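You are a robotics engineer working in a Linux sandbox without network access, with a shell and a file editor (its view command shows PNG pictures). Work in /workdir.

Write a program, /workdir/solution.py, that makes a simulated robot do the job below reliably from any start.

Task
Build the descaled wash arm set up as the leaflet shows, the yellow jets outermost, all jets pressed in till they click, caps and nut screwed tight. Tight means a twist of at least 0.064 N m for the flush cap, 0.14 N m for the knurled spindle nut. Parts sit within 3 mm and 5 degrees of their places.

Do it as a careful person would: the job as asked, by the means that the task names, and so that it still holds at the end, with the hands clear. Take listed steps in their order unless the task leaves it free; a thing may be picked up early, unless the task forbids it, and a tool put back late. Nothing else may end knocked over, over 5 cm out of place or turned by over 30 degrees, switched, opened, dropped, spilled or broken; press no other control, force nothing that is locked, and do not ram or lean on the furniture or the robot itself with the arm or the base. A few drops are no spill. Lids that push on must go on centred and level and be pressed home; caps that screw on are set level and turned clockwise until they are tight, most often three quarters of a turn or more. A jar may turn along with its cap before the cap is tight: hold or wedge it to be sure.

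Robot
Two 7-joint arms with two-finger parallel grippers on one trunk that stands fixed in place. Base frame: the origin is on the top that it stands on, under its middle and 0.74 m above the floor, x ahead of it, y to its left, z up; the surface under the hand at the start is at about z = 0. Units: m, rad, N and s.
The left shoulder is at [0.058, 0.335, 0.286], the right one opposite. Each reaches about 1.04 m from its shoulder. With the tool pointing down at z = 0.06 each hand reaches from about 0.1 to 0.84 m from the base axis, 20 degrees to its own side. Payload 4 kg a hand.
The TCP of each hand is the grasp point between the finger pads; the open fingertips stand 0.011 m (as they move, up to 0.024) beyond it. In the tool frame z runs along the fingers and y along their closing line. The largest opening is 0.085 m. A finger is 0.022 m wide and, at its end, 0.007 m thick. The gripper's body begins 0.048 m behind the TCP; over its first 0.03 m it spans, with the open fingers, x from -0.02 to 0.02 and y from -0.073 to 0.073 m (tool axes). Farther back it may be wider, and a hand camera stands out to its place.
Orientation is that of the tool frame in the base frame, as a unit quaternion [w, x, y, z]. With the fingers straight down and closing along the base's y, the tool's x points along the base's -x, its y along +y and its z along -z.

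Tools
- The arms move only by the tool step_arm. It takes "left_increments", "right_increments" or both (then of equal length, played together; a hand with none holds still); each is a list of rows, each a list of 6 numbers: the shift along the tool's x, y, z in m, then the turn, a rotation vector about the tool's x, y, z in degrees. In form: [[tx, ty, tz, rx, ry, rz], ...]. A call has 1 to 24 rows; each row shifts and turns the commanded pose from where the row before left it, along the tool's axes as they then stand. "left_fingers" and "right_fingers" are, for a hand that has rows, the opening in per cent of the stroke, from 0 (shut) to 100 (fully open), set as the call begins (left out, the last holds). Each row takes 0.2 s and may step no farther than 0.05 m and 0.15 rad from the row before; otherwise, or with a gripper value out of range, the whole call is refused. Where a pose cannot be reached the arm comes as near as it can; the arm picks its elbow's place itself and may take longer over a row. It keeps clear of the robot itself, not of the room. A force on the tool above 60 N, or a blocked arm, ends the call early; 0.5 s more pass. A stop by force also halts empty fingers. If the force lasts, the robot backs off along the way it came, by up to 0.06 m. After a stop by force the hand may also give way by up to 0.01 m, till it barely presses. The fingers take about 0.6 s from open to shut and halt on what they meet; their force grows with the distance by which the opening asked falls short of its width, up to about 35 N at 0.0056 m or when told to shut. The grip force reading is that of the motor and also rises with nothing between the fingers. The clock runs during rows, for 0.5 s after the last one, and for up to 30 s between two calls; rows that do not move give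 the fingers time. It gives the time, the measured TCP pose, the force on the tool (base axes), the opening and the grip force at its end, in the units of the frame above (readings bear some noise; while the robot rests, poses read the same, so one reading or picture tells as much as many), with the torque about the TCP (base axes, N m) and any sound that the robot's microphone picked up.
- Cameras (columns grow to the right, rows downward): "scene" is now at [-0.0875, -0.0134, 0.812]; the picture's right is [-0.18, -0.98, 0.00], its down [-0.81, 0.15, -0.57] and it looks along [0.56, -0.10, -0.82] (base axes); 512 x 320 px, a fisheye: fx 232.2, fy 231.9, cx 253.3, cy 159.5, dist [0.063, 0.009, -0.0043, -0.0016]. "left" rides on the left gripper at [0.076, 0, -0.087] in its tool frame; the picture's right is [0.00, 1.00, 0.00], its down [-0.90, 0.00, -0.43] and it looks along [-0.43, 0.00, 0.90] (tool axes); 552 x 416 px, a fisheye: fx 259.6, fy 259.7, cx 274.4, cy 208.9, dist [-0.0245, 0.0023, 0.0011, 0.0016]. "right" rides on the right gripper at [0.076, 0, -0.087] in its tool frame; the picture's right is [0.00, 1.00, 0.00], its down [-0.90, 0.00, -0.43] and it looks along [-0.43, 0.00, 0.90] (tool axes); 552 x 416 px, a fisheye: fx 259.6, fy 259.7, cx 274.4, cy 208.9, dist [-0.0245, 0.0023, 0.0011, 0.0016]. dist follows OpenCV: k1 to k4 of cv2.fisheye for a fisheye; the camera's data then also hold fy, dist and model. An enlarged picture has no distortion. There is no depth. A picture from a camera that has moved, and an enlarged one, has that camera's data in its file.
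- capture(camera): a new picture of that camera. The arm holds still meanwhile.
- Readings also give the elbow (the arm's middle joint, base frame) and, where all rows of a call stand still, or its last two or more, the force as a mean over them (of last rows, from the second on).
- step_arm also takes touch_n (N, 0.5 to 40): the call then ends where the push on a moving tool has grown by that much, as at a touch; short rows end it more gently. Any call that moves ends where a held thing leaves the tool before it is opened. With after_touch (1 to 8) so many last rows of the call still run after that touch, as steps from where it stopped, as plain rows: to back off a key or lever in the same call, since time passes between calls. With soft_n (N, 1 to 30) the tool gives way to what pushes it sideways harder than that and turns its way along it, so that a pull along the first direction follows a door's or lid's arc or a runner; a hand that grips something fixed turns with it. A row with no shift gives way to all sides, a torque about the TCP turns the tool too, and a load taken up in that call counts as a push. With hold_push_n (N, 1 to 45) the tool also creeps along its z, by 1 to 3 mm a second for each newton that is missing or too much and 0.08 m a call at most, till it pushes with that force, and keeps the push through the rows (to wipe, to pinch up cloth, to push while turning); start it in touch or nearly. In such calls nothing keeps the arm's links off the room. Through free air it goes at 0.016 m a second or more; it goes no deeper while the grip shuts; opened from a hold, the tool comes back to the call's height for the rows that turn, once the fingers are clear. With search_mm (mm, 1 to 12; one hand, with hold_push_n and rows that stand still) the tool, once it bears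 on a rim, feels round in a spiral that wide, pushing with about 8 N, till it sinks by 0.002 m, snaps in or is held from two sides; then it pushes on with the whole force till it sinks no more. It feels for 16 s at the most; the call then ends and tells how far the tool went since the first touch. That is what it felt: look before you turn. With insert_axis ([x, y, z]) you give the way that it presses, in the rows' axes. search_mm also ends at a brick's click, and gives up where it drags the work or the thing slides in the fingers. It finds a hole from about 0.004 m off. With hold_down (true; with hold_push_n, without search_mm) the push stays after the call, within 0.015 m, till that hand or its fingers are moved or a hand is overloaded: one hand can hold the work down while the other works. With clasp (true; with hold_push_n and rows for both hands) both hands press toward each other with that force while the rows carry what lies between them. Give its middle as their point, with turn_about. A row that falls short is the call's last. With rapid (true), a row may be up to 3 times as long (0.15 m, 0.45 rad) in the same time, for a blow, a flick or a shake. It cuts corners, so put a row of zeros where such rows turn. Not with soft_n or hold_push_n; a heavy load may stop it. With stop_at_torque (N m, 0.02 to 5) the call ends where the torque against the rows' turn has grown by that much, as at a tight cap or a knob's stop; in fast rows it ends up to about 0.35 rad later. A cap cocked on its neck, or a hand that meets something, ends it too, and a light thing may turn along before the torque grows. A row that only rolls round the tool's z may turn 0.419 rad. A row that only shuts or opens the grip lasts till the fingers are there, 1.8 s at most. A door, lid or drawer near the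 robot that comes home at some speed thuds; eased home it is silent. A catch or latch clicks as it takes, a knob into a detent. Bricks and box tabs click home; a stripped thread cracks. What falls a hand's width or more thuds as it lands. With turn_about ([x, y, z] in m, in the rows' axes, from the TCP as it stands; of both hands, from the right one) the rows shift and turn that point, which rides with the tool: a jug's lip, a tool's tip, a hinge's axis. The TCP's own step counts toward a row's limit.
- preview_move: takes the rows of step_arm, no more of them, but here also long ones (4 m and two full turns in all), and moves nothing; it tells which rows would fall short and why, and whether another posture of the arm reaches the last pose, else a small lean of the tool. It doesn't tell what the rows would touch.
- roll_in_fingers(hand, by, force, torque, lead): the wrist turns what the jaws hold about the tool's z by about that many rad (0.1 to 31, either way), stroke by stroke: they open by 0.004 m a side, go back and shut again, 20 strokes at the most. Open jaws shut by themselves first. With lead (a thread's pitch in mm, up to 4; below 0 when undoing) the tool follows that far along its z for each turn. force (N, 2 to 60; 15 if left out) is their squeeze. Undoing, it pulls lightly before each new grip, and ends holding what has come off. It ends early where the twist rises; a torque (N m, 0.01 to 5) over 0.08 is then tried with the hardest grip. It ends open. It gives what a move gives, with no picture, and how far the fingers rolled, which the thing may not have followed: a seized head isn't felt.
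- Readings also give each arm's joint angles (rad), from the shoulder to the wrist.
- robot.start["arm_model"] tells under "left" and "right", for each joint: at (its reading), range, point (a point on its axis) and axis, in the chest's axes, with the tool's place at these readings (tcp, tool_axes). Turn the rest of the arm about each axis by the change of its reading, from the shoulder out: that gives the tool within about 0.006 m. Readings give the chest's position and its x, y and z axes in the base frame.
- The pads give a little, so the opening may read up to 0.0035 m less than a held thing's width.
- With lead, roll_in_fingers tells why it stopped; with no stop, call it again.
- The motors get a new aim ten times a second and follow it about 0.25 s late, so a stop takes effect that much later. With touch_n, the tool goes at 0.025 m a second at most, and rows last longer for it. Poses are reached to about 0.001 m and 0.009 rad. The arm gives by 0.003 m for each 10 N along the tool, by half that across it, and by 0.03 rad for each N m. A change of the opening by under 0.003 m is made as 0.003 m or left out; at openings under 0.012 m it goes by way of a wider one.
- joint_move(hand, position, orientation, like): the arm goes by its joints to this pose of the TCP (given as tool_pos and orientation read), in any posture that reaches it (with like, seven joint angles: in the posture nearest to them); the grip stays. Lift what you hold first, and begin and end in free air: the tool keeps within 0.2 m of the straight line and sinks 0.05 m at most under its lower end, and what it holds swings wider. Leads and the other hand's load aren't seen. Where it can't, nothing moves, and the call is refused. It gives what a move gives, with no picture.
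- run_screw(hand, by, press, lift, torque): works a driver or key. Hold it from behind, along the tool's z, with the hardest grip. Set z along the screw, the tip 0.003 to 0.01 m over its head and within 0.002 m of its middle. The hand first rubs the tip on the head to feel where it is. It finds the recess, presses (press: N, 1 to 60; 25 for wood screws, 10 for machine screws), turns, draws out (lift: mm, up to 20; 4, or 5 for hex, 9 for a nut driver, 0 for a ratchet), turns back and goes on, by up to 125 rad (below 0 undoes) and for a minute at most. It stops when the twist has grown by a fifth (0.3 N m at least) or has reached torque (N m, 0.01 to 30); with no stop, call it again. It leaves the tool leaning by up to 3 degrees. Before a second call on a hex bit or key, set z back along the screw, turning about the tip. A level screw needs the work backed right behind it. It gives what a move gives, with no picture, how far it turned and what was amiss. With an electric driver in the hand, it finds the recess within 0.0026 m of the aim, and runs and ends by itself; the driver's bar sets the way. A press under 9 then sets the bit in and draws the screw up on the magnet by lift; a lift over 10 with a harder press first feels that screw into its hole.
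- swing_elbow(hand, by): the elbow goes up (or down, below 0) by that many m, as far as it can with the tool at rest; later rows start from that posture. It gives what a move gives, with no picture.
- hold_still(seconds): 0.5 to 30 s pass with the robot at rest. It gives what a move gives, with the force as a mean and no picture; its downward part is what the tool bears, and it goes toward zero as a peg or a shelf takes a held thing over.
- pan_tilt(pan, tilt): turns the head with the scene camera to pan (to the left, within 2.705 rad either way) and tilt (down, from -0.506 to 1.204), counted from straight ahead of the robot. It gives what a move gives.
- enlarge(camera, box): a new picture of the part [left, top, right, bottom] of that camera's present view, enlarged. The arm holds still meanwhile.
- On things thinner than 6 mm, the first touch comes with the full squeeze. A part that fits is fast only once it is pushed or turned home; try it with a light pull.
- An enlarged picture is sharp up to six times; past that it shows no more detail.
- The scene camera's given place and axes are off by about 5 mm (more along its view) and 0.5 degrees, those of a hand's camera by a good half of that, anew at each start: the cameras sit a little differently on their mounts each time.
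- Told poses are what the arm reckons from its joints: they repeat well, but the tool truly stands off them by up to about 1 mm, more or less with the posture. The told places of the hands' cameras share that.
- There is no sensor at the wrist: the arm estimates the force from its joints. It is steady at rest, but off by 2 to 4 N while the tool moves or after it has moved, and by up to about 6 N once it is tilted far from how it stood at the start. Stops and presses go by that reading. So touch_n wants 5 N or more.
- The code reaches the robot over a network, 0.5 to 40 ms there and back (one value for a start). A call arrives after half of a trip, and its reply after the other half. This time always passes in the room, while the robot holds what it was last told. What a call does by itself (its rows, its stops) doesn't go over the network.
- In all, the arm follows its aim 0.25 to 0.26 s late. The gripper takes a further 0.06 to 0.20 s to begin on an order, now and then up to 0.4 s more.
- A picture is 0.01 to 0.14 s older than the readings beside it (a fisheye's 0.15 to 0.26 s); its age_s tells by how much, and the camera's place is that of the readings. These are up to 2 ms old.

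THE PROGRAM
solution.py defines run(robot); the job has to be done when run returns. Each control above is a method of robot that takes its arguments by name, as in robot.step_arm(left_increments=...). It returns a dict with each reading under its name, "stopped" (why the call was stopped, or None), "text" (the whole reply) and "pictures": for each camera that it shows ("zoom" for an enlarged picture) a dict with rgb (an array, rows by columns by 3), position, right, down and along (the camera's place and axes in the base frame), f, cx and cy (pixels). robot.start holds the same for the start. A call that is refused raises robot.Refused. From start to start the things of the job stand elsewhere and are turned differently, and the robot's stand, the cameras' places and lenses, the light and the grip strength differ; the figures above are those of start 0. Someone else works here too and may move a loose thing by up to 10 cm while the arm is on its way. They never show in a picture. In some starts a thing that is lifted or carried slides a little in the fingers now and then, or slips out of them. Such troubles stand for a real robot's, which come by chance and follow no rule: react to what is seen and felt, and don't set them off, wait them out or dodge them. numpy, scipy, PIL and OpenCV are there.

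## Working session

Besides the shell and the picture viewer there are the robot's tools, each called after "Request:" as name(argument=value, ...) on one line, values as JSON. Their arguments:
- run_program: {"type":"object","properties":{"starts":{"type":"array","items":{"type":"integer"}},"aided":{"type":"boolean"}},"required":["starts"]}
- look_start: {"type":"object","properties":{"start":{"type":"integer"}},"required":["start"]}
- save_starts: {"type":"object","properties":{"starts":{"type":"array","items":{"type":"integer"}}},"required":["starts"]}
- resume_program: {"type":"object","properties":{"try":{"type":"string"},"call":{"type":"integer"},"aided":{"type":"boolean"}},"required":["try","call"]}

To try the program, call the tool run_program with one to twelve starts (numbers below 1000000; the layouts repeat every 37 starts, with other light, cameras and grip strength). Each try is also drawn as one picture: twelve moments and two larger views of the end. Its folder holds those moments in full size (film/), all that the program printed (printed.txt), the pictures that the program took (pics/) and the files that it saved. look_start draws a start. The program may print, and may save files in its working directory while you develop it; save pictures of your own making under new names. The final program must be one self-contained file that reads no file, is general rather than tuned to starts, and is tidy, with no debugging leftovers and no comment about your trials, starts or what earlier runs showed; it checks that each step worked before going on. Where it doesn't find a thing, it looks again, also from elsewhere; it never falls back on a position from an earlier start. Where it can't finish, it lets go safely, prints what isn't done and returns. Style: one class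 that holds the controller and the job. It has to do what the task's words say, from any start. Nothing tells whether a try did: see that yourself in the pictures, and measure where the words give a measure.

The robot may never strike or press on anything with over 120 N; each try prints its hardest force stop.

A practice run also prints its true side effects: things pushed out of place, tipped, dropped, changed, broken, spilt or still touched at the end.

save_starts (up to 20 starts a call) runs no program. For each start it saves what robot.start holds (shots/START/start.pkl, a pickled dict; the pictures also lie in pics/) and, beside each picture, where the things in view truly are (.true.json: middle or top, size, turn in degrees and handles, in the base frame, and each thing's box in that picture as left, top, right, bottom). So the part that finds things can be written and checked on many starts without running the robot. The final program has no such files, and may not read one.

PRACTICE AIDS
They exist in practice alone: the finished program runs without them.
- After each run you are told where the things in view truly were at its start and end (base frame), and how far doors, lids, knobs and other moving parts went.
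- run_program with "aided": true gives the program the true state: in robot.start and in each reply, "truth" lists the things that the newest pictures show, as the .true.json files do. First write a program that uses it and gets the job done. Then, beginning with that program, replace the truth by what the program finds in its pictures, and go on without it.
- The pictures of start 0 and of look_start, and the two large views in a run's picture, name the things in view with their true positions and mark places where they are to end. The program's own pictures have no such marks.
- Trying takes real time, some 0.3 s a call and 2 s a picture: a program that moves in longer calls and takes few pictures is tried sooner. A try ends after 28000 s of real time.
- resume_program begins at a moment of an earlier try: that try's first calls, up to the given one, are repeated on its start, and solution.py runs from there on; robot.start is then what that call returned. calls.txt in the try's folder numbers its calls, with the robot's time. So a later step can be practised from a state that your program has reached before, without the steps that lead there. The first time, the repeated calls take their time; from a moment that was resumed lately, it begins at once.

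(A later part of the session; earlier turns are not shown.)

```bash
cd /workdir; cat src/00_head.py src/10_kin.py
```

```text
"""Builds the wash arm set on its spindle, in the order of the leaflet.

Lengths are in mm and poses are 4 x 4 matrices in the base frame. A part's frame has its origin in
the middle of its foot and z along its axis; a wash arm's y runs along its bar. The plate's frame
stands on the table under the spindle, with y along the plate and x toward the leaflet.
"""
import itertools
import math
from types import SimpleNamespace as Record

import cv2
import numpy as np
from scipy.optimize import least_squares
from scipy.sparse.csgraph import dijkstra
from scipy.spatial.transform import Rotation

HANDS = ('left', 'right')
EX, EY, UP = np.eye(3)
FULL_OPENING = 85.0
FAR = 60.0  # gaps are not told apart beyond this


def round_shape(profile, circles, band, lowest, bore=0.0, symmetric=False):
    """A round part. profile: (radius, height) from the foot to the top; circles: those that show as edges; band: the
    heights that the pads may hold; lowest: how far down the pads may reach when the part is set on its place."""
    around = np.array([(math.cos(turn), math.sin(turn), 0) for turn in np.arange(16) * math.pi / 8])
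    radii, heights = np.transpose(profile)
    core = [0.75 * np.interp(z, heights, radii) * around[::2] + z * UP for z in np.linspace(2, heights[-1] - 2, 4)]
    return Record(profile=profile, circles=circles, band=band, lowest=lowest, bore=bore, symmetric=symmetric,
                  radius=radii.max(), height=heights[-1], core=np.vstack(core),
                  rings=np.array([radius * around + z * UP for radius, z in profile]))


JET = round_shape([(4, 0), (5, 1.3), (5, 9), (9.5, 9), (9.5, 21), (6, 26)],
                  [(4, 0), (9.5, 9), (9.5, 21), (6, 26), (2.75, 26)], (10, 21), 2.0)
SHAPES = {
    'washer': round_shape([(15.9, 0), (15.9, 8)], [(15.9, 0.2), (15.9, 7.9), (6.45, 0.5), (6.45, 7.5)],
                          (0.5, 7.5), 1.3, bore=6.7, symmetric=True),
    'spacer': round_shape([(15.9, 0), (15.9, 24)], [(15.9, 0.2), (15.9, 23.9), (6.5, 0.7), (6.5, 23.3)],
                          (6, 23.5), 4.0, bore=6.8, symmetric=True),
    'bush': round_shape([(9.55, 0), (9.7, 18), (14.95, 18), (14.95, 27)],
                        [(9.55, 0.2), (14.95, 18.1), (14.95, 26.9), (6.7, 1.2), (6.7, 25.8)],
                        (18, 26.5), 19.0, bore=7.1),
    'cap': round_shape([(14.1, 0), (14.1, 16), (12, 18)], [(14.1, 0.3), (14.1, 16), (12, 18), (10.2, 0)], (3, 16), 3.0),
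    'nut': round_shape([(15.9, 0), (15.9, 20), (5, 22)], [(15.9, 0.5), (15.9, 20), (5.5, 0)], (3, 19), 3.0),
    'red jet': JET,
    'yellow jet': JET,
}
HUES = {'red jet': 'red', 'yellow jet': 'yellow', 'bush': 'yellow', 'spacer': 'green', 'board': 'blue'}

# Wash arms: half length, half width and height of the bar, radius and height of the hub, and the
# studs (ports or nozzles) with their places along the bar, radius and top.
BARS = {
    'wide arm': Record(reach=200, side=18, deck=20, radius=23, height=23, studs=(52, 92, 132, 178), stud=9.5,
                       stud_top=30),
    'thin arm': Record(reach=188, side=8, deck=15, radius=17, height=24, studs=(70, 115, 160), stud=5,
                       stud_top=21),
}
# The blue boards: the stretch of the plate's y in which each is sought, its half length and width, its blocks as
# x and y ranges and top, and its posts as x, y, radius and top.
BOARDS = [
    Record(zone=(-470, -140), size=(125, 62.5), blocks=[((-125, 125), (-62.5, 62.5), 8.5)],
           posts=[(x, y, 9, 19) for x in (-93, -31, 31) for y in (-30, 30)]),
    Record(zone=(140, 470), size=(125, 62.5), blocks=[((-125, 125), (-62.5, 62.5), 8.5)],
           posts=[(80, 32, 5.5, 24), (-80, -32, 5.5, 24)]),
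    Record(zone=(-210, 210), size=(62, 110), posts=[],
           blocks=[((-60, 60), (-100, 100), 5), ((-65, 65), (90, 110), 14), ((-65, 65), (-110, -90), 14)]),
]
# The leaflet leans back from its lower edge. Its boldest print, as strokes from and to (up the sheet, along it).
LEAFLET_LEAN, LEAFLET_HEIGHT, LEAFLET_REACH = 29.0, 302.0, 211.0
LEAFLET_PRINT = [((40, -50), (40, -192)), ((60, -50), (60, -192)), ((58, 100), (23, -16)), ((288, 200), (288, 20)),
                 ((236, 197), (218, 134))]
# The leaflet's steps: the part, its place along the plate and the height of its foot.
STEPS = [('washer', 0, 30), ('wide arm', 0, 38), ('bush', 0, 44), ('red jet', -52, 59), ('red jet', 52, 59),
         ('red jet', -92, 59), ('red jet', 92, 59), ('yellow jet', -132, 59), ('yellow jet', 132, 59),
         ('cap', -178, 58), ('cap', 178, 58), ('spacer', 0, 71), ('thin arm', 0, 95), ('bush', 0, 101),
         ('washer', 0, 128), ('nut', 0, 137)]
PRESSED = ('bush', 'red jet', 'yellow jet')
STARTED = {'bush': 18, 'red jet': 4, 'yellow jet': 4, 'cap': 5.5, 'nut': 12}  # the height left to press or to screw
TWISTS = {'cap': 0.15, 'nut': 0.25}  # N m, well over what counts as tight
PITCHES = {'cap': 2.0, 'nut': 1.5}
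SLANTS = (0, 25, 35, 45, 55, 64)  # of the tool against a round part that it sets upright
SWEEP = [(-70, -360), (210, -360), (210, -120), (-90, -120), (-90, 120), (210, 120), (210, 360), (-70, 360)]
OUTSKIRTS = [(-120, -640), (160, -640), (400, -520), (400, 380), (160, 500), (-120, 500), (-220, 0)]
LOOKALIKES = (('red jet',), ('yellow jet', 'bush'), ('spacer',), ('cap', 'washer', 'nut'))
HAND_OUTLINE = np.array([(0, 0, 0, 40), (0, 40, -55, 42), (0, -40, -55, 42), (0, 0, -110, 60), (75, 0, -105, 35),
                         (50, 0, -152, 52), (0, 0, -200, 52), (0, 0, -260, 52)])  # spheres in the tool frame
MAST = np.array([(0, 0, 90), (-160, 0, 735)])  # the pole that bears the scene camera
SPINDLE_TOP, THREAD_FOOT, CRADLE_TOP, SHOULDER_TOP = 151.0, 136.0, 57.0, 30.0
ON_TABLE, ON_ARM = 13.0, 68.0  # heights of the middles of loose parts
LEFT_WALL, BACK_WALL, TABLE_EDGE = 595.0, 520.0, -300.0  # in the plate's frame


def unit(vector):
    vector = np.asarray(vector, float)
    return vector / np.maximum(np.linalg.norm(vector, axis=-1, keepdims=True), 1e-12)


def frame(origin=(0, 0, 0), axes=np.eye(3)):
    """Pose(s) from origin(s) and rotation(s)."""
    origin, axes = np.asarray(origin, float), np.asarray(axes, float)
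    pose = np.zeros(np.broadcast_shapes(origin.shape[:-1], axes.shape[:-2]) + (4, 4))
    pose[..., :3, :3], pose[..., :3, 3], pose[..., 3, 3] = axes, origin, 1
    return pose


def turned(axis, degrees):
    """Pose(s) turned about an axis through the origin."""
    return frame(axes=Rotation.from_rotvec(np.multiply.outer(degrees, axis), degrees=True).as_matrix())


def raised(pose, height):
    return frame(np.multiply.outer(height, UP)) @ pose


def carry(pose, points):
    """Points given in a frame, in that frame's parent."""
    return np.asarray(points, float) @ np.swapaxes(pose[..., :3, :3], -1, -2) + (
        pose[:3, 3] if pose.ndim == 2 else pose[..., None, :3, 3])


def along(origin, axis):
    """Frame with z on the axis and x as far up as it can be."""
    axis = unit(axis)
    side = unit(np.cross(axis, UP if abs(axis[2]) < 0.9999 else EX))
    return frame(origin, np.column_stack([np.cross(side, axis), side, axis]))


def table_grid(pose, x, y, pitch, height):
    """Level grid of points in a frame; rows run along its x, columns along its y."""
    return carry(pose, np.stack(np.meshgrid(np.arange(*x, pitch), np.arange(*y, pitch), [height], indexing='ij'),
                                axis=-1)[:, :, 0])


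def angle_between(first, second):
    return np.degrees(np.arccos(np.clip(np.sum(unit(first) * unit(second), axis=-1), -1, 1)))


def block(pose, x, y, z, rounding=0.0):
    """Solid that spans the given (from, to) ranges in a frame, with rounded upright edges."""
    spans = np.sort([x, y, z]).astype(float)
    centre, half = carry(pose, spans.mean(axis=1)), np.ptp(spans, axis=1) / 2
    extent = np.abs(pose[:3, :3]) @ half
    return Record(centre=centre, axes=pose[:3, :3], half=half - (rounding, rounding, 0), rounding=rounding,
                  low=centre - extent, high=centre + extent)


def post(pose, x, y, radius, z):
    return block(pose, (x - radius, x + radius), (y - radius, y + radius), z, radius)


def solid_distance(solid, points):
    x, y, z = (np.abs((points - solid.centre) @ solid.axes) - solid.half).T
    flat = np.hypot(np.maximum(x, 0), np.maximum(y, 0)) + np.minimum(np.maximum(x, y), 0) - solid.rounding
    return np.hypot(np.maximum(flat, 0), np.maximum(z, 0)) + np.minimum(np.maximum(flat, z), 0)


def sphere_gaps(centres, radii, solids, far=FAR):
    """Gap from each sphere to the nearest solid."""
    points, radii = centres.reshape(-1, 3), np.broadcast_to(radii, centres.shape[:-1]).ravel()
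    gaps = np.full(len(points), far)
    if len(points):
        low, high = points.T - (radii + far), points.T + (radii + far)
        least, most = low.min(axis=1), high.max(axis=1)
        for solid in solids:
            if (least < solid.high).all() and (most > solid.low).all():
                near = np.flatnonzero(low[2] < solid.high[2])
                for k in (1, 0):
                    near = near[(low[k, near] < solid.high[k]) & (high[k, near] > solid.low[k])]
                gaps[near] = np.minimum(gaps[near], solid_distance(solid, points[near]) - radii[near])
    return gaps.reshape(centres.shape[:-1])


def segment_distance(points, start, end):
    run, offset = end - start, points - start
    share = np.clip(np.sum(offset * run, axis=-1) / np.maximum(np.sum(run * run, axis=-1), 1e-9), 0, 1)
    return np.linalg.norm(offset - share[..., None] * run, axis=-1)


def fingertip(opening):
    """How far the fingertips stand beyond the TCP."""
    return math.sqrt(57.05 ** 2 - (opening / 2 - 5) ** 2) - 32.3


def hand_spheres(opening):
    """The fingers and the rest of the hand as spheres (x, y, z, radius) in the tool frame."""
    tip, face = fingertip(opening), opening / 2
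    finger = [(x, face + 3.5, tip - z, 3.5) for x in (-7.5, -2.5, 2.5, 7.5) for z in (3.5, 9, 15, 22, 30)]
    finger += [(x, face + y, tip - 0.5, 0.5) for x in (-10.5, 0, 10.5) for y in (0.5, 6.5)]
    finger += [(0, face + 6.5, tip - z, 7) for z in (13, 21, 29)]
    finger += [(x, face + 12, tip - 7, 1) for x in (-6, 6)]
    side = [(x, y, z, 9) for x in (-12.5, 0, 12.5) for y, z in np.linspace((14, -75), (face + 8, tip - 44), 5)]
    side += [(0, y, z, 15) for y, z in np.linspace((face + 18, tip - 50), (51, -80), 3)]
    side += [(0, 34, -84, 17), (0, 14, -62, 16), (0, 26, -68, 16), (0, 14, -85, 22)]
    side += [(-47, 8, -91, 13), (-47, 8, -110, 13), (-30, 8, -91, 13), (62, 30, -152, 22), (24, 14, -112, 14),
             (-24, 14, -112, 14), (0, 27, -112, 14)]
    middle = [(0, 0, -62, 16), (28, 0, -112, 14), (80, 0, -98, 26), (55, 0, -118, 20), (62, 0, -152, 22),
              (0, 0, -140, 44), (0, 0, -175, 50), (0, 0, -215, 52), (0, 0, -260, 54), (0, 0, -309, 62)]
    mirror = (1, -1, 1, 1)
    return np.vstack([finger, np.multiply(finger, mirror)]), np.vstack([side, np.multiply(side, mirror), middle])


def lathe(profile, circles, x=0, y=0, bore=0):
    """Round piece of a figure, with the circles that show on it; both as (radius, height)."""
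    return Record(profile=np.array(profile, float), circles=circles, spot=np.array([x, y, 0.0]), bore=bore)


def figure(pitch, lathes, box=None, rounding=0.0):
    """What a thing looks like: round pieces and perhaps a box with rounded edges. Its circles are kept as points,
    pitch apart, each with the circle's direction there."""
    circles = []
    for piece in lathes:
        for radius, height in piece.circles:
            out = turned(UP, np.linspace(0, 360, 8 + round(6 * radius / pitch), endpoint=False))[:, :3, 0]
            circles.append(np.hstack([piece.spot + radius * out + height * UP, np.cross(UP, out)]))
    height = max(piece.profile[-1, 1] for piece in lathes)
    return Record(pitch=pitch, lathes=lathes, circles=np.vstack(circles), height=height, rounding=rounding,
                  box=box and np.array(box, float) + (rounding, -rounding))


def strokes(start, end, pitch):
    """Points along a line, each with the line's direction."""
    count = max(1, round(np.linalg.norm(end - start) / pitch))
    return np.hstack([start + np.outer(np.arange(0.5, count) / count, end - start),
                      np.tile(unit(end - start), (count, 1))])


def outlines(thing, eye):
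    """Yields the straight outlines of a figure, as seen from a place in its frame."""
    for piece in thing.lathes:
        x, y, z = eye - piece.spot
        for (lower, low), (upper, high) in zip(piece.profile, piece.profile[1:]):
            cos = (lower + (upper - lower) * (z - low) / (high - low)) / (math.hypot(x, y) + 1e-9) if high > low else 1
            for turn in math.atan2(y, x) + math.acos(cos) * np.array([-1, 1]) if abs(cos) < 1 else ():
                out = np.array([math.cos(turn), math.sin(turn), 0])
                yield strokes(piece.spot + lower * out + low * UP, piece.spot + upper * out + high * UP, thing.pitch)
    if thing.box is not None:
        middle = thing.box.mean(axis=1)
        for start, end in itertools.combinations(np.array(list(itertools.product(*thing.box))), 2):
            faces = np.sign((start + end) / 2 - middle)
            if np.count_nonzero(faces) == 2 and np.sum((eye - start) * faces > 0) == 1:
                out = unit(np.cross(end - start, eye - start))
                out *= thing.rounding * np.sign(out @ faces)
                yield strokes(start + out, end + out, 2 * thing.pitch)


def visible(thing, points, eye):
    """Which points of a figure it does not itself hide from a place in its frame."""
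    rays = points[:, None] + unit(eye - points)[:, None] * (1.8 * thing.height * np.linspace(0.09, 1, 16)[:, None] ** 2)
    inside = np.zeros(rays.shape[:2], bool)
    if thing.box is not None:
        inside |= ((rays > thing.box[:, 0]) & (rays < thing.box[:, 1])).all(axis=2)
    for piece in thing.lathes:
        radii, heights = piece.profile.T
        out = np.hypot(*(rays - piece.spot).T[:2]).T
        inside |= (out >= piece.bore) & (out < np.interp(rays[..., 2], heights, radii, 0, 0) - 0.03)
    return ~inside.any(axis=1)


def visible_edges(thing, eye):
    edges = np.vstack([thing.circles, *outlines(thing, eye)])
    edges = edges[visible(thing, edges[:, :3], eye)]
    return edges[:, :3], edges[:, 3:]


SIDES = list(itertools.product((-1, 1), repeat=2))
FIGURES = {kind: figure(1.5, [lathe(shape.profile, shape.circles, bore=shape.bore)]) for kind, shape in SHAPES.items()}
FIGURES['plate'] = figure(
    2, [lathe([(22, 18), (14, 19), (14, 30), (6, 30), (6, 136), (5, 136), (5, 151)],
              [(22, 18), (14, 30.1), (3.9, 151.3)])]
    + [lathe([(0, 10)], [(4.9, 11.7)], 24 * x, 185 * y) for x, y in SIDES], ((-35, 35), (-200, 200), (0, 10)), 2)
FIGURES['wide arm'] = figure(
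    2.5, [lathe([(22.8, 0), (22.8, 23)], [(22.8, 23), (10.5, 23)])]
    + [lathe([(9.3, 20), (9.3, 29.4)], [(9.3, 29.4), (5.3, 28.8)], y=side * y, bore=7)
       for side in (-1, 1) for y in (52, 92, 132)]
    + [lathe([(8.5, 20), (8.5, 29)], [(5.5, 29)], y=side * 178) for side in (-1, 1)],
    ((-18, 18), (-199.5, 199.5), (1, 19.5)), 3)
FIGURES['thin arm'] = figure(
    2.5, [lathe([(16.8, 0), (16.8, 23.6)], [(16.8, 23.6), (10.8, 23.6)])]
    + [lathe([(4.6, 17.8), (2, 23.8)], [(4.6, 18.8)], y=side * y) for side in (-1, 1) for y in (70, 115, 160)],
    ((-8, 8), (-187.5, 187.5), (2, 14)), 2)
TILTS = np.array([turned(UP, yaw) @ turned(EY, tilt) for tilt in range(0, 181, 15) for yaw in np.linspace(
    0, 360, max(1, round(24 * math.sin(math.radians(tilt)))), endpoint=False)])
CAMERA = frame((76, 0, -87)) @ turned(EY, -25.5) @ turned(UP, 90)  # a hand camera in the tool frame


class Trouble(Exception):
    """A step did not work."""


class WashArmJob:
    def __init__(self, robot):
        self.robot, self.state = robot, robot.start
        self.random = np.random.default_rng(0)
        self.arms = {hand: self.arm_geometry(hand) for hand in HANDS}
        self.mounts = {camera: np.eye(4) for camera in HANDS + ('scene',)}
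        self.offsets = {camera: np.zeros(3) for camera in self.mounts}  # how far told places are off
        self.plate = None
        self.stand = [block(np.eye(4), (-3000, 3000), (-3000, 3000), (-100, 0)), post(np.eye(4), 0, 0, 47, (0, 80)),
                      block(np.eye(4), (-115, 70), (-38, 38), (70, 120)), post(np.eye(4), -120, 0, 100, (720, 920)),
                      post(along(MAST[0], MAST[1] - MAST[0]), 0, 0, 25, (0, 670))]
        self.stand += [post(np.eye(4), *arm.base[:2], 50, (0, 200)) for arm in self.arms.values()]
        self.room, self.fixtures, self.parts = [], [], []
        self.held, self.parked, self.clicked, self.presses = None, None, False, 0
        self.done, self.attempt, self.setbacks, self.used = 0, None, [], []
        self.lenses = {camera: self.picture(camera, shot) for camera, shot in self.state['pictures'].items()}

    # ---- Readings and kinematics

    def call(self, name, **arguments):
        """Calls a control. Keeps its readings, and whether a jet has been heard to go in or to come out again."""
        reply = getattr(self.robot, name)(**arguments)
        if 'left_tool_pos' in reply:
            self.state = reply
        sound = reply['text'].partition('heard:')[2].partition('\n')[0]
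        self.clicked = 'snap' in sound or 'click' in sound or self.clicked and 'pop' not in sound
        return reply

    def tool(self, hand):
        w, x, y, z = self.state[hand + '_orientation']
        return frame(np.multiply(self.state[hand + '_tool_pos'], 1000) - self.offsets[hand],
                     Rotation.from_quat([x, y, z, w]).as_matrix())

    def joints(self, hand):
        return np.array(self.state[hand + '_joint angles'])

    def opening(self, hand):
        return min(self.state[hand + '_finger_gap'] * 1000, FULL_OPENING)

    def force(self, hand):
        return np.array(self.state[hand + '_ft_force'])

    def arm_geometry(self, hand):
        """The arm with all joints at zero, where it stands straight up."""
        model = self.state['arm_model'][hand]
        points = 1000 * (np.vstack([model['point'], model['tcp']]) + self.state['chest position'])
        axes = unit(model['axis'])
        for k, angle in enumerate(model['at']):
            back = Rotation.from_rotvec(-angle * axes[k])
            points[k + 1:] = points[k] + back.apply(points[k + 1:] - points[k])
            axes[k:] = back.apply(axes[k:])
        return Record(base=points[0], links=np.diff(points, axis=0), signs=np.round(axes.sum(axis=1)),
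                      limits=np.array(model['range']), shoulder=np.append(points[0, :2], points[1, 2]),
                      lengths=np.diff(points[[1, 3, 5, 7], 2]))

    def chain(self, hand, postures):
        """Tool poses, joint places and joint axes for rows of joint angles."""
        arm, count = self.arms[hand], len(postures)
        x, y, z = np.tile(np.eye(3)[:, None], (1, count, 1))
        place, places, axes = np.tile(arm.base - self.offsets[hand], (count, 1)), [], []
        for k, link in enumerate(arm.links):
            angle = arm.signs[k] * postures[:, k, None]
            cos, sin = np.cos(angle), np.sin(angle)
            places.append(place)
            axes.append(arm.signs[k] * (y if k % 2 else z))
            if k % 2:
                z, x = cos * z + sin * x, cos * x - sin * z
            else:
                x, y = cos * x + sin * y, cos * y - sin * x
            place = place + x * link[0] + y * link[1] + z * link[2]
        return frame(place, np.stack([-x, -y, z], axis=-1)), np.stack(places, axis=1), np.stack(axes, axis=1)

    def follow(self, hand, postures, goals, rounds=4):
        """The least joint motion to nearby tool poses, and whether it gets there."""
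        for _ in range(rounds):
            poses, places, axes = self.chain(hand, postures)
            jacobian = np.concatenate([np.cross(axes, poses[:, None, :3, 3] - places) / 300, axes], axis=2)
            error = np.hstack([(goals[..., :3, 3] - poses[:, :3, 3]) / 300,
                               np.cross(poses[:, :3, :3], goals[..., :3, :3], axis=-2).sum(axis=2) / 2])
            normal = jacobian.transpose(0, 2, 1) @ jacobian + 1e-4 * np.eye(6)
            step = (jacobian @ np.linalg.solve(normal, error[..., None]))[..., 0]
            postures = postures + step / np.maximum(np.abs(step).max(axis=1, keepdims=True) / 0.4, 1)
        return postures, np.abs(error).max(axis=1) < 5e-3

    def rough_postures(self, hand, poses):
        """Joint angles all round the elbow's circle, for an arm without offsets, with each one's pose number."""
        arm = self.arms[hand]
        upper, fore, last = arm.lengths
        swivels = np.radians(np.arange(-105, 106, 15))
        line = poses[:, :3, 3] - last * poses[:, :3, 2] - arm.shoulder
        span = np.linalg.norm(line, axis=1)
        index = np.repeat(np.flatnonzero((span > 238) & (span < upper + fore - 4)), len(swivels))
        swivel, line, span = np.resize(swivels, len(index))[:, None], line[index], span[index, None]
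        ahead = line / span
        above = unit(UP - ahead * ahead[:, 2:])
        inner = (upper ** 2 - fore ** 2 + span ** 2) / (2 * span)
        elbow = ahead * inner + np.sqrt(upper ** 2 - inner ** 2) * (
            above * np.cos(swivel) + np.cross(ahead, above) * np.sin(swivel))
        first, second = unit(elbow), unit(line - elbow)
        hinge = unit(np.cross(first, second))
        shoulder = np.stack([np.cross(hinge, first), hinge, first], axis=2)
        wrist = np.stack([np.cross(hinge, second), hinge, second], axis=1) @ (poses[index, :3, :3] * (-1, -1, 1))

        def euler(turns):
            return [np.arctan2(turns[:, 1, 2], turns[:, 0, 2]), np.arccos(np.clip(turns[:, 2, 2], -1, 1)),
                    np.arctan2(turns[:, 2, 1], -turns[:, 2, 0])]
        angles = np.column_stack(euler(shoulder) + [np.radians(angle_between(first, second))] + euler(wrist))
        angles = np.vstack([angles, angles * (1, -1, 1, 1, 1, 1, 1) + (np.pi, 0, np.pi, 0, 0, 0, 0)])
        return (angles * arm.signs + np.pi) % (2 * np.pi) - np.pi, np.tile(index, 2)

    def slack(self, hand, postures):
        limits = self.arms[hand].limits
        return np.minimum(postures - limits[:, 0], limits[:, 1] - postures)

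    def droops(self, hand, postures):
        """Where the elbow hangs low. The arm may lift it from such a posture, into one that was not checked."""
        elbow, wrist = (self.chain(hand, postures)[1][:, (3, 5)] - self.arms[hand].shoulder).transpose(1, 0, 2)
        return (angle_between(np.cross(wrist, elbow), np.cross(wrist, UP)) > 60) & (elbow[:, 2] < wrist[:, 2])

    def wrist_room(self, hand, posture):
        """How many rad the wrist can still roll in the sense that tightens a screw."""
        return self.arms[hand].limits[6, 1] - self.arms[hand].signs[6] * posture[6]
```

```bash
cd /workdir; cat src/20_world.py
```

```text
    # ---- What is in the way

    def set_plate(self, plate):
        """The plate with its spindle and cradles, and the walls of the corner that it is bolted in."""
        self.plate = plate
        self.room = [block(plate, (-2000, 2000), (LEFT_WALL, 2000), (0, 2000)),
                     block(plate, (BACK_WALL, 2000), (-2000, 2000), (0, 2000)),
                     block(plate, (-35, 35), (-200, 200), (0, 10)), post(plate, 0, 0, 22, (0, 19)),
                     post(plate, 0, 0, 14, (0, SHOULDER_TOP)), post(plate, 0, 0, 6, (0, SPINDLE_TOP))]
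        for x, y in SIDES:
            self.room += [block(plate, (0, 26.5 * x), (142 * y, 158 * y), (0, 38)),
                          block(plate, (19 * x, 26.5 * x), (142 * y, 158 * y), (0, 57)),
                          post(plate, 24 * x, 185 * y, 5, (0, 12))]

    @staticmethod
    def part_solids(kind, pose):
        if kind in BARS:
            bar = BARS[kind]
            studs = [post(pose, 0, sign * y, bar.stud, (0, bar.stud_top)) for y in bar.studs for sign in (-1, 1)]
            return studs + [block(pose, (-bar.side, bar.side), (-bar.reach, bar.reach), (0, bar.deck)),
                            post(pose, 0, 0, bar.radius, (0, bar.height))]
        profile = SHAPES[kind].profile
        return [post(pose, 0, 0, radius, (low, high)) for (radius, low), (_, high) in zip(profile, profile[1:])
                if high - low > 1]

    @staticmethod
    def part_spheres(kind):
        if kind in BARS:
            bar = BARS[kind]
            return np.array([(0, y, 12, bar.side + 6) for y in np.linspace(8 - bar.reach, bar.reach - 8, 27)]
                            + [(0, 0, 12, bar.radius + 3)])
        shape = SHAPES[kind]
        return np.array([(0, 0, shape.height / 2, math.hypot(shape.radius, shape.height / 2))])

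    def solids_of(self, parts, but=()):
        return [solid for part in parts if not any(part is other for other in but)
                for solid in self.part_solids(part.kind, part.pose)]

    def solids(self, *but):
        """Everything known to stand on or around the table, but for the given parts and the held one."""
        but += (self.held.part,) if self.held else ()
        return self.stand + self.room + self.fixtures + self.solids_of(self.parts, but)

    @staticmethod
    def hand_gaps(poses, opening, solids):
        """Clearance of the fingers and of the rest of the hand."""
        return [sphere_gaps(carry(poses, spheres[:, :3]), spheres[:, 3], solids, far).min(axis=1)
                for spheres, far in zip(hand_spheres(opening), (6.0, 25.0))]

    def capsules(self, hand):
        """An arm as it stands, as (start, end, radius)."""
        pose, places, _ = (value[0] for value in self.chain(hand, self.joints(hand)[None]))
        return [(places[0], places[1], 60), (places[1], places[3], 60), (places[3], places[5], 58),
                (places[5], carry(pose, (0, 0, -150)), 60), (*carry(pose, [(20, 0, -130), (0, 0, -40)]), 88)]

    def arm_gaps(self, hand, postures, solids, load=None, parked=True):
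        """Spheres of the arm with the clearance of each: of the links from everything, of the hand and its load
        from the two arms. parked: the other arm will make way."""
        poses, places, _ = self.chain(hand, postures)
        shares = np.linspace(0, 1, 6)[:, None]
        links = np.concatenate([places[:, None, a] + shares * (places[:, None, b] - places[:, None, a])
                                for a, b in ((1, 3), (3, 5))], axis=1)[:, 2:]
        radii = np.array([58, 58, 58, 66, 66, 58, 54, 52, 52, 60])
        gaps = sphere_gaps(links, radii, [solid for solid in solids if solid.high[2] > 100 or solid.low[2] < -50])
        spheres = HAND_OUTLINE if load is None else np.vstack([HAND_OUTLINE, load])
        centres = carry(poses, spheres[:, :3])
        own = [segment_distance(centres, places[:, None, a], places[:, None, b]) for a, b in ((0, 1), (1, 3))]
        gaps = np.hstack([gaps, np.minimum(*own) - spheres[:, 3] - 62])
        centres, radii = np.concatenate([links, centres], axis=1), np.append(radii, spheres[:, 3])
        for start, end, radius in self.capsules(HANDS[hand == 'left'])[:1 if parked else None]:
            gaps = np.minimum(gaps, segment_distance(centres, start, end) - radii - radius - 10)
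        return centres, gaps

    def load_spheres(self, hand):
        if self.held is None or self.held.hand != hand:
            return None
        spheres = self.part_spheres(self.held.part.kind)
        return np.column_stack([carry(np.linalg.inv(self.held.grip), spheres[:, :3]), spheres[:, 3]])

    def travel_gaps(self, hand, postures, solids):
        """Spheres of the whole arm and its load with the clearance of each. A load has to stay over the table."""
        load = self.load_spheres(hand)
        fingers, body = hand_spheres(self.opening(hand))
        spheres = np.vstack([fingers[::3], body] + ([] if load is None else [load]))
        centres = carry(self.chain(hand, postures)[0], spheres[:, :3])
        gaps = sphere_gaps(centres, spheres[:, 3], solids, 35.0)
        if load is not None:
            gaps[:, -1] = np.minimum(gaps[:, -1], carry(np.linalg.inv(self.plate), centres[:, -1])[:, 0] - TABLE_EDGE)
        links, link_gaps = self.arm_gaps(hand, postures, solids, load, parked=False)
        return np.concatenate([centres, links], axis=1), np.hstack([gaps, link_gaps])

    def posture_costs(self, hand, postures, solids):
        """How awkward postures are; infinite where they can't be used."""
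        centres, gaps = self.arm_gaps(hand, postures, solids)
        slack, gaps = self.slack(hand, postures), gaps.min(axis=1)
        round_mast = ((centres[..., 0] < -60) & (centres[..., 1] * self.arms[hand].base[1] < 0)).any(axis=1)
        costs = 10 * np.sum(np.maximum((0.5, 0.3, 0.5, 0.25, 0.5, 0.25, 0.5) - slack, 0) ** 2, axis=1)
        costs += 2 * np.maximum(1 - gaps / 50, 0) ** 2 + 3 * np.maximum(0.45 - np.abs(postures[:, 5]), 0)
        costs += 0.3 * np.maximum(np.abs(postures[:, 1]) - 0.8, 0) + 60 * np.maximum(0.09 - slack.min(axis=1), 0)
        usable = (slack.min(axis=1) > 0.03) & (gaps > 0) & ~self.droops(hand, postures)
        return np.where(usable, costs + 4 * round_mast, np.inf)

    def postures_for(self, hand, poses, costs, solids, rise=0.0, most=120):
        """Good postures for tool poses from which the tool can go straight up by rise, as arrays of pose
        numbers, joint angles at the top and costs."""
        postures, index = self.rough_postures(hand, poses)
        usable = self.slack(hand, postures).min(axis=1) > -0.03
        postures, index = np.clip(postures[usable], *(self.arms[hand].limits + (0.04, -0.04)).T), index[usable]
        rough = self.posture_costs(hand, postures, solids) + costs[index]
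        order = np.argsort(rough)[:np.isfinite(rough).sum()]
        kinds = index[order] * 4 + 2 * (postures[order, 1] > 0) + (postures[order, 2] > 0)
        order = order[np.sort(np.unique(kinds, return_index=True)[1])][:most]
        postures, index = postures[order], index[order]
        worst, rise = np.zeros(len(index)), np.broadcast_to(rise, len(poses))[index]
        for share in np.linspace(0, 1, 1 + math.ceil(rise.max(initial=0) / 45)):
            postures, reached = self.follow(hand, postures, raised(poses[index], share * rise))
            worst = np.maximum(worst, np.where(reached, self.posture_costs(hand, postures, solids), np.inf))
        good = np.isfinite(worst)
        return index[good], postures[good], (worst + costs[index])[good]

    @staticmethod
    def joint_distance(first, second):
        return np.linalg.norm((first - second) * (1, 1.3, 0.8, 1, 0.6, 0.7, 0.3), axis=-1)
```

```bash
cd /workdir; cat src/30_move.py
```

```text
    # ---- Moving

    def leg_postures(self, start, end):
        levers = (600, 700, 500, 600, 330, 350, 200 if self.held and self.held.part.kind in BARS else 90)
        return np.linspace(start, end, 3 + int(np.linalg.norm((end - start) * levers) / 14))

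    def route(self, hand, goal, detour=False):
        """Postures that lead to the goal along straight joint moves, clear of everything. detour: not the plain way."""
        start, solids = self.joints(hand), self.solids()
        ends = np.array([start, goal])
        (end_centres, end_gaps), end_poses = self.travel_gaps(hand, ends, solids), self.chain(hand, ends)[0]

        def free(postures, margin):
            centres, gaps = self.travel_gaps(hand, postures, solids)
            relief = end_gaps - 3 + 0.12 * np.linalg.norm(centres[:, None] - end_centres, axis=3)
            return (gaps > np.minimum(margin, relief.min(axis=1))).all(axis=1)

        tries = ((28, 0, 0), (28, 40, 0.15), (20, 120, 0.4), (12, 300, 0.8), (6, 500, 1.3))
        for margin, count, spread in tries[2 * detour:]:
            shares = np.append([0, 0, 1, 1], self.random.uniform(-0.05, 1.05, count))[:, None]
            nodes = start + shares * (goal - start)
            nodes[4:] += self.random.normal(0, spread, (count, 7))
            poses = self.chain(hand, nodes)[0]
            poses[:, 2, 3] = np.maximum(poses[:, 2, 3], end_poses[:, 2, 3].min()) + np.append(
                [50, 120, 50, 120], self.random.uniform(0, 150 + 200 * spread, count))
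            for _ in range(2):
                nodes = self.follow(hand, nodes, poses)[0]
            nodes[4::4, 1] = 0
            nodes = np.vstack([nodes] + [ends * (1, 0, 1, bend, 1, bend, 1) for bend in (1, 0.5, 0.15) if count > 100])
            nodes = nodes[(self.slack(hand, nodes).min(axis=1) > 0.1) & ~self.droops(hand, nodes)]
            nodes = np.vstack([ends, nodes[free(nodes, margin + 3)]])
            heights = self.chain(hand, nodes)[0][:, 2, 3]
            costs = self.joint_distance(nodes[:, None], nodes) + 0.3 + (0.004 if self.held else 0) * heights
            costs[0, 1] += 9 * detour
            checked = set()
            while len(checked) < 60 + count:
                before = dijkstra(costs, indices=0, return_predecessors=True)[1]
                if before[1] < 0:
                    break
                path = [1]
                while path[0]:
                    path.insert(0, before[path[0]])
                for a, b in zip(path, path[1:]):
                    if (a, b) not in checked:
                        checked.add((a, b))
                        leg = self.leg_postures(nodes[a], nodes[b])
                        if (not (free(leg[::4], margin).all() and free(leg, margin).all())
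                                or self.droops(hand, np.array(self.split_leg(hand, nodes[a], nodes[b]))).any()):
                            costs[a, b] = costs[b, a] = np.inf
                            break
                else:
                    return [posture for a, b in zip(path, path[1:])
                            for posture in self.split_leg(hand, nodes[a], nodes[b])]
        return None

    def split_leg(self, hand, start, end):
        """Cuts a joint move into pieces along which the tool stays near the straight line."""
        tips = self.chain(hand, np.linspace(start, end, 15))[0][:, :3, 3]
        if (np.abs(end - start).max() < 1.9 and segment_distance(tips, tips[0], tips[-1]).max() < 120
                and tips[:, 2].min() > tips[[0, -1], 2].min() - 25):
            return [end]
        middle = (start + end) / 2
        return self.split_leg(hand, start, middle) + self.split_leg(hand, middle, end)

    def travel(self, hand, goal):
        """Takes the arm to a posture through free air."""
        self.make_way(hand, goal)
        for attempt in range(5):
            path = self.route(hand, goal, attempt > 1)
            if path is None:
                break
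            if all(self.joint_leg(hand, posture) for posture in path):
                return
            if self.held:
                self.check_held()
        raise Trouble(f'the {hand} arm finds no way')

    def joint_leg(self, hand, posture, halvings=2):
        """One straight joint move, in pieces if it is refused; tells whether it ends in the posture."""
        pose = self.chain(hand, posture[None])[0][0]
        x, y, z, w = Rotation.from_matrix(pose[:3, :3]).as_quat().tolist()
        try:
            reply = self.call('joint_move', hand=hand, position=((pose[:3, 3] + self.offsets[hand]) / 1000).tolist(),
                              orientation=[w, x, y, z], like=posture.tolist())
        except self.robot.Refused:
            pieces = np.linspace(self.joints(hand), posture, 3)[1:]
            return (halvings > 0 and not self.droops(hand, pieces).any()
                    and all(self.joint_leg(hand, piece, halvings - 1) for piece in pieces))
        return not reply['stopped'] and np.abs(self.joints(hand) - posture).max() < 0.45

    def make_way(self, hand, goal):
        """Parks the other arm if it is near the way to a posture."""
        leg = np.linspace(self.joints(hand), goal, 12)
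        poses, places, _ = self.chain(hand, leg)
        points = np.concatenate([places[:, 3:], poses[:, None, :3, 3]], axis=1)
        other = HANDS[hand == 'left']
        if self.parked != other and any((segment_distance(points, start, end) < radius + 280).any()
                                        for start, end, radius in self.capsules(other)[2:]):
            self.park(other)
        if self.parked == hand:
            self.parked = None

    def park(self, hand):
        """Takes an arm up and away from the work."""
        now, solids = self.joints(hand), self.solids()
        goals = np.array([(swing, lean, twist, 1.3, 0, 1.6, roll) for swing in np.arange(-2.7, 2.8, 0.3)
                          for lean in (-0.3, 0, 0.3) for twist in np.arange(-2.4, 2.5, 0.4)
                          for roll in [np.clip(now[6], -2.5, 2.5)]])
        poses, places, _ = self.chain(hand, goals)
        rivals = [self.arms[HANDS[hand == 'left']].base, self.plate[:3, 3]]
        distance = sum(np.minimum(np.linalg.norm((points - rival)[:, :2], axis=1), 750)
                       for points in (poses[:, :3, 3], places[:, 3]) for rival in rivals)
        gaps = [self.travel_gaps(hand, each, solids)[1].min(axis=1) for each in np.linspace(now, goals, 8)[2:]]
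        costs = 0.3 * self.joint_distance(goals, now) - distance / 150 + 0.8 * (np.min(gaps, axis=0) < 10)
        costs += np.where(gaps[-1] < 34, np.inf, self.posture_costs(hand, goals, solids))
        for goal in goals[np.argsort(costs)[:16:5]]:
            path = self.route(hand, goal)
            if path and all(self.joint_leg(hand, posture) for posture in path):
                self.parked = hand
                return

    def glide(self, hand, goal, stride=20.0, opening=None, **options):
        """Moves the tool straight to a pose, stride mm a row; gives the reason if the move is stopped."""
        start = self.tool(hand)
        shift = goal[:3, 3] - start[:3, 3]
        turn = Rotation.from_matrix(start[:3, :3].T @ goal[:3, :3]).as_rotvec(degrees=True)
        count = max(1, math.ceil(max(np.linalg.norm(shift) / stride, np.linalg.norm(turn) / min(stride, 6))))
        rows = [np.append(shift @ (start @ turned(turn, k / count))[:3, :3] / 1000, turn) / count for k in range(count)]
        for k in range(0, count, 24):
            stopped = self.step(hand, rows[k:k + 24], opening, **options)['stopped']
            if stopped:
                return stopped
        return None

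    def step(self, hand, rows, opening=None, **options):
        if opening is not None:
            options[hand + '_fingers'] = float(np.clip(100 * opening / FULL_OPENING, 0, 100))
        return self.call('step_arm', **{hand + '_increments': np.asarray(rows, float).tolist()}, **options)

    def set_fingers(self, hand, opening):
        return self.step(hand, np.zeros((3, 6)), opening)

    def settle(self, hand, goal):
        """Moves the tool to a pose in free air and takes out what is left of the error."""
        for _ in range(3):
            error = np.linalg.inv(self.tool(hand)) @ goal
            if np.linalg.norm(error[:3, 3]) < 0.35 and Rotation.from_matrix(error[:3, :3]).magnitude() < 0.006:
                return
            if self.glide(hand, goal):
                raise Trouble(f'the {hand} hand was stopped')
        if np.linalg.norm(self.tool(hand)[:3, 3] - goal[:3, 3]) > 2:
            raise Trouble(f'the {hand} hand falls short')
```

```bash
cd /workdir; cat src/50_plan.py
```

```text
    # ---- Choosing grips. A hold is the tool's pose in the part's frame.

    @staticmethod
    def side_hold(shape, slant, spin, floor, seated):
        """Hold across a round part from its +x side, the tool slanted from the part's axis by that many degrees, as
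        deep as the floor allows. spin: the part's pose; seated: the pads must stay clear of the part's seat."""
        tip = fingertip(2 * shape.radius)
        axes = (turned(EY, slant) @ turned(EY, 180))[:3, :3]
        offsets = np.array([(x, 0, tip - depth) for x in np.arange(-9, 9.1, 1.5) for depth in np.arange(-2, 14, 0.5)])
        holds = frame(np.mean(shape.band) * UP - offsets @ axes.T, axes)
        heights = np.linspace(*shape.band, 12)
        line = carry(np.linalg.inv(holds), np.outer(heights, UP))
        inside = np.minimum(11 - np.abs(line[..., 0]), tip - line[..., 2])
        scores = np.clip(inside / 3, 0, 1).mean(axis=1) + 0.01 * np.minimum(inside, 8).mean(axis=1)
        scores -= 0.001 * np.abs(offsets[:, 0])
        corners = carry(holds, [(x, y * (shape.radius + 7), tip) for x in (-11, 11) for y in (-1, 1)])
        scores[carry(spin, corners)[..., 2].min(axis=1) < floor] = -1
        if slant > 90:
            scores[corners[..., 0].min(axis=1) < 1.3 - shape.radius] = -1  # the part can only be laid down
        if seated:
            scores[corners[..., 2].min(axis=1) < shape.lowest] = -1
            seat = carry(np.linalg.inv(holds), (0, 0, shape.band[0] - 1))[:, 0]
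            if shape.radius < 10:
                scores[np.minimum(11 - np.abs(seat[:, 0]), tip - seat[:, 2]) > -1] = -1
        best = np.argmax(scores)
        return holds[best], scores[best]

    @staticmethod
    def foot_level(kind, pose):
        """Height of a round part's lowest point."""
        radii, heights = np.transpose(SHAPES[kind].profile)
        return pose[2, 3] + np.min(heights * pose[2, 2] - radii * math.sqrt(max(1 - pose[2, 2] ** 2, 0)))

    @staticmethod
    def spins(kind, pose):
        """The frames that stand for one and the same pose of a part."""
        if kind in BARS:
            return pose @ turned(UP, [0, 180])
        return along(pose[:3, 3], pose[:3, 2]) @ turned(UP, np.arange(0, 360, 15) if abs(pose[2, 2]) > 0.7 else [0])

    def grips(self, kind, pose, slants, seated):
        """Ways to take a part: records of the part's frame, the hold, the width held and a cost. Those with the same
        style can be set down alike."""
        grips, flips = [], turned(UP, [0, 180])
        if kind in BARS:
            bar = BARS[kind]
            for spin, slant, flip in itertools.product(self.spins(kind, pose), slants, range(2)):
                axes = (turned(EX, -slant) @ turned(UP, 90) @ turned(EY, 180))[:3, :3]
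                corner = (0, bar.radius + 9, 2.0)
                hold = frame(corner - axes @ (0, 0, fingertip(2 * bar.side)) + 11 * math.sin(math.radians(slant)) * UP,
                             axes)
                grips.append(Record(spin=spin, hold=hold @ flips[flip], width=2 * bar.side, cost=slant / 100,
                                    style=(slant, flip)))
            return grips
        shape, floor, upright = SHAPES[kind], self.foot_level(kind, pose), abs(pose[2, 2]) > 0.995
        for slant, shy in itertools.product(slants, (1.3, 4.5)):
            found = None
            for spin in self.spins(kind, pose):
                if found is None or not upright:
                    found = self.side_hold(shape, slant, spin, floor + shy, seated)
                hold, score = found
                lean = angle_between((spin @ hold)[:3, 2], -UP)
                if score > 0.3 and lean < 65:
                    cost = 3 * (1.1 - score) + (lean / 60) ** 2 + 3 * abs(spin[2, 1]) + 0.1 * shy
                    grips += [Record(spin=spin, hold=hold @ flips[flip], width=2 * shape.radius, cost=cost,
                                     style=(slant, flip, seated)) for flip in range(2)]
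        return grips

    def pinches(self, kind, pose):
        """Ways to take a lying part across whichever sides come. It may turn in such a grip, so they serve just to
        shift it."""
        spin, floor, grips = along(pose[:3, 3], pose[:3, 2]), self.foot_level(kind, pose), []
        points = carry(spin, SHAPES[kind].rings.reshape(-1, 3))
        heading = math.degrees(math.atan2(spin[1, 2], spin[0, 2]))
        for yaw, lean in itertools.product(range(0, 360, 15), (0, -15, 15, -30, 30, -45, 45, -60, 60)):
            axes = (turned(UP, heading + yaw) @ turned(EY, 180 + lean))[:3, :3]
            across = points @ axes[:, 1]
            first, second = (points[np.abs(across - end) < 0.7].mean(axis=0) for end in (across.min(), across.max()))
            width, skew = math.ceil(np.ptp(across)), abs((first - second) @ axes[:, 0])
            for shift, shy in itertools.product((0, -3.5, 3.5, -7, 7), (1.5, 4.5)):
                tip = (first + second) / 2 + shift * axes[:, 0]
                depth = min((floor + shy + 11 * abs(axes[2, 0]) - tip[2]) / axes[2, 2], 12)
                if depth > 2.5 and abs(shift) + skew / 2 < 10.5:
                    hold = np.linalg.inv(spin) @ frame(tip + (depth - fingertip(width)) * axes[:, 2], axes)
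                    grips.append(Record(spin=spin, hold=hold, width=width, style=('pinch', yaw, lean, shift, shy),
                                        cost=skew / 8 + (lean / 60) ** 2 + abs(shift) / 10 + 0.1 * shy))
        return grips

    def has_failed(self, hand, poses):
        """Which tool poses are much like one that has not worked in this step."""
        failed = np.zeros(len(poses), bool)
        for way in self.setbacks:
            error = np.linalg.inv(way.pose) @ poses
            failed |= (way.hand == hand) & (np.linalg.norm(error[:, :3, 3], axis=1) < 25) & (
                np.trace(error, axis1=1, axis2=2) > 3.75)
        return failed

    def reaches(self, hands, poses, widths, costs, solids, top, plays=((16, 0), (10, 0.4), (5, 1.5))):
        """Ways to bring the open hand straight down on tool poses, as records. They begin at the height top, or
        as much higher as the fingers need to open fully."""
        poses, widths, costs = np.array(poses), np.array(widths), np.array(costs, float)
        openings, extra = np.zeros(len(poses)), np.full(len(poses), np.inf)
        rises = np.maximum(top - poses[:, 2, 3], 30)
        for width in np.unique(widths):
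            chosen = np.flatnonzero(widths == width)
            fingers, body = self.hand_gaps(poses[chosen], width, solids)
            chosen = left = chosen[(fingers > 0.3) & (body > 0)]
            for _ in range(4):
                gaps = [self.hand_gaps(raised(poses[left], rises[left]), each, solids) for each in (50, FULL_OPENING)]
                left = left[np.min(gaps, axis=(0, 1)) < 5]
                rises[left] += 25
            for play, penalty in plays:
                left, least = chosen[np.isinf(extra[chosen])], FAR
                for share in (0, 0.06, 0.15, 0.3, 0.5, 0.75, 1):
                    fingers, body = self.hand_gaps(raised(poses[left], share * rises[left]), width + play, solids)
                    clear = (fingers > 0.8) & (body > 0)
                    left, least = left[clear], np.minimum(least, body)[clear]
                openings[left], extra[left] = width + play, penalty + 1.5 * np.maximum(1 - least / 15, 0) ** 2
        ways = []
        for hand in hands:
            usable = np.flatnonzero(np.isfinite(extra) & ~self.has_failed(hand, poses))
            found = self.postures_for(hand, poses[usable], (costs + extra)[usable], solids, rises[usable], most=400)
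            ways += [Record(hand=hand, number=k, pose=poses[k], opening=openings[k], rise=rises[k], posture=posture,
                            cost=cost) for k, posture, cost in zip(usable[found[0]], *found[1:])]
        return sorted(ways, key=lambda way: way.cost)

    def pick_ways(self, grips, solids):
        """Ways to take a part with one of the grips, and to lift it clear, also of the spindle."""
        if not grips:
            return []
        poses, foot = [grip.spin @ grip.hold for grip in grips], grips[0].spin[:3, 3]
        threaded = np.linalg.norm((foot - self.plate[:3, 3])[:2]) < 12
        ways = self.reaches(HANDS, poses, [grip.width for grip in grips], [grip.cost for grip in grips], solids,
                            poses[0][2, 3] + max(70, threaded * (SPINDLE_TOP + 35 - foot[2])))
        for way in ways:
            way.grip = grips[way.number]
        return ways

    def put_ways(self, hands, kind, goals, grips, solids, top):
        """Ways to set a part down at one of the goal poses, for each of the holds."""
        options = [(k, spin, grip) for k, goal in enumerate(goals) for spin in self.spins(kind, goal) for grip in grips
                   if spin[2, :3] @ grip.hold[:3, 2] < -0.4]
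        if not options:
            return []
        poses = np.array([spin @ grip.hold for _, spin, grip in options])
        ways = self.reaches(hands, poses, [grip.width for _, _, grip in options],
                            (angle_between(poses[:, :3, 2], -UP) / 60) ** 2
                            + (angle_between(poses[:, :3, :3] @ CAMERA[:3, 3], UP) / 90) ** 2, solids,
                            top + poses[:, 2, 3] - goals[0][2, 3])
        for way in ways:
            way.goal, way.spin, way.grip = options[way.number]
            way.cost += 5 * (kind in TWISTS) * max(2.7 - self.wrist_room(way.hand, way.posture), 0)
        return ways

    @staticmethod
    def styles(grips):
        """The first grip of each of the first styles."""
        styles = {}
        for grip in grips:
            if len(styles) < 30:
                styles.setdefault(grip.style, grip)
        return styles

    def best_pair(self, kind, picks, goals, solids, top):
        """The pick that goes best with a way to set the part down, with that way; or None."""
        best = (np.inf, None)
        for hand in HANDS:
            mine = [pick for pick in picks if pick.hand == hand]
            styles = self.styles(pick.grip for pick in mine)
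            puts = self.put_ways([hand], kind, goals, list(styles.values()), solids, top)
            for style in styles:
                first, second = ([way for way in ways if way.grip.style == style] for ways in (mine, puts))
                if second:
                    starts, ends = (np.array([way.posture for way in ways]) for ways in (first, second))
                    costs = np.add.outer([way.cost for way in first], [way.cost for way in second])
                    costs += 0.1 * self.joint_distance(starts, self.joints(hand))[:, None]
                    costs += (1.0 if kind in BARS else 0.3) * self.joint_distance(starts[:, None], ends)
                    a, b = np.unravel_index(np.argmin(costs), costs.shape)
                    best = min(best, (costs[a, b], (first[a], second[b])), key=lambda pair: pair[0])
        return best[1]

    def press_ways(self, spot, opening, slants, solids, top, hands=HANDS):
        """Ways to bring the fingertips down on a spot."""
        poses, costs = [], []
        for slant, yaw, flip in itertools.product(slants, range(0, 360, 15), (0, 180)):
            if slant or not flip:
                tips = frame(spot) @ turned(UP, yaw) @ turned(EY, slant + 180)
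                poses.append(tips @ frame((11 if slant else 0, 0, -fingertip(opening))) @ turned(UP, flip))
                costs.append(slant / 20)
        return self.reaches(hands, poses, [opening] * len(poses), costs, solids, top, plays=[(0, 0)])
```

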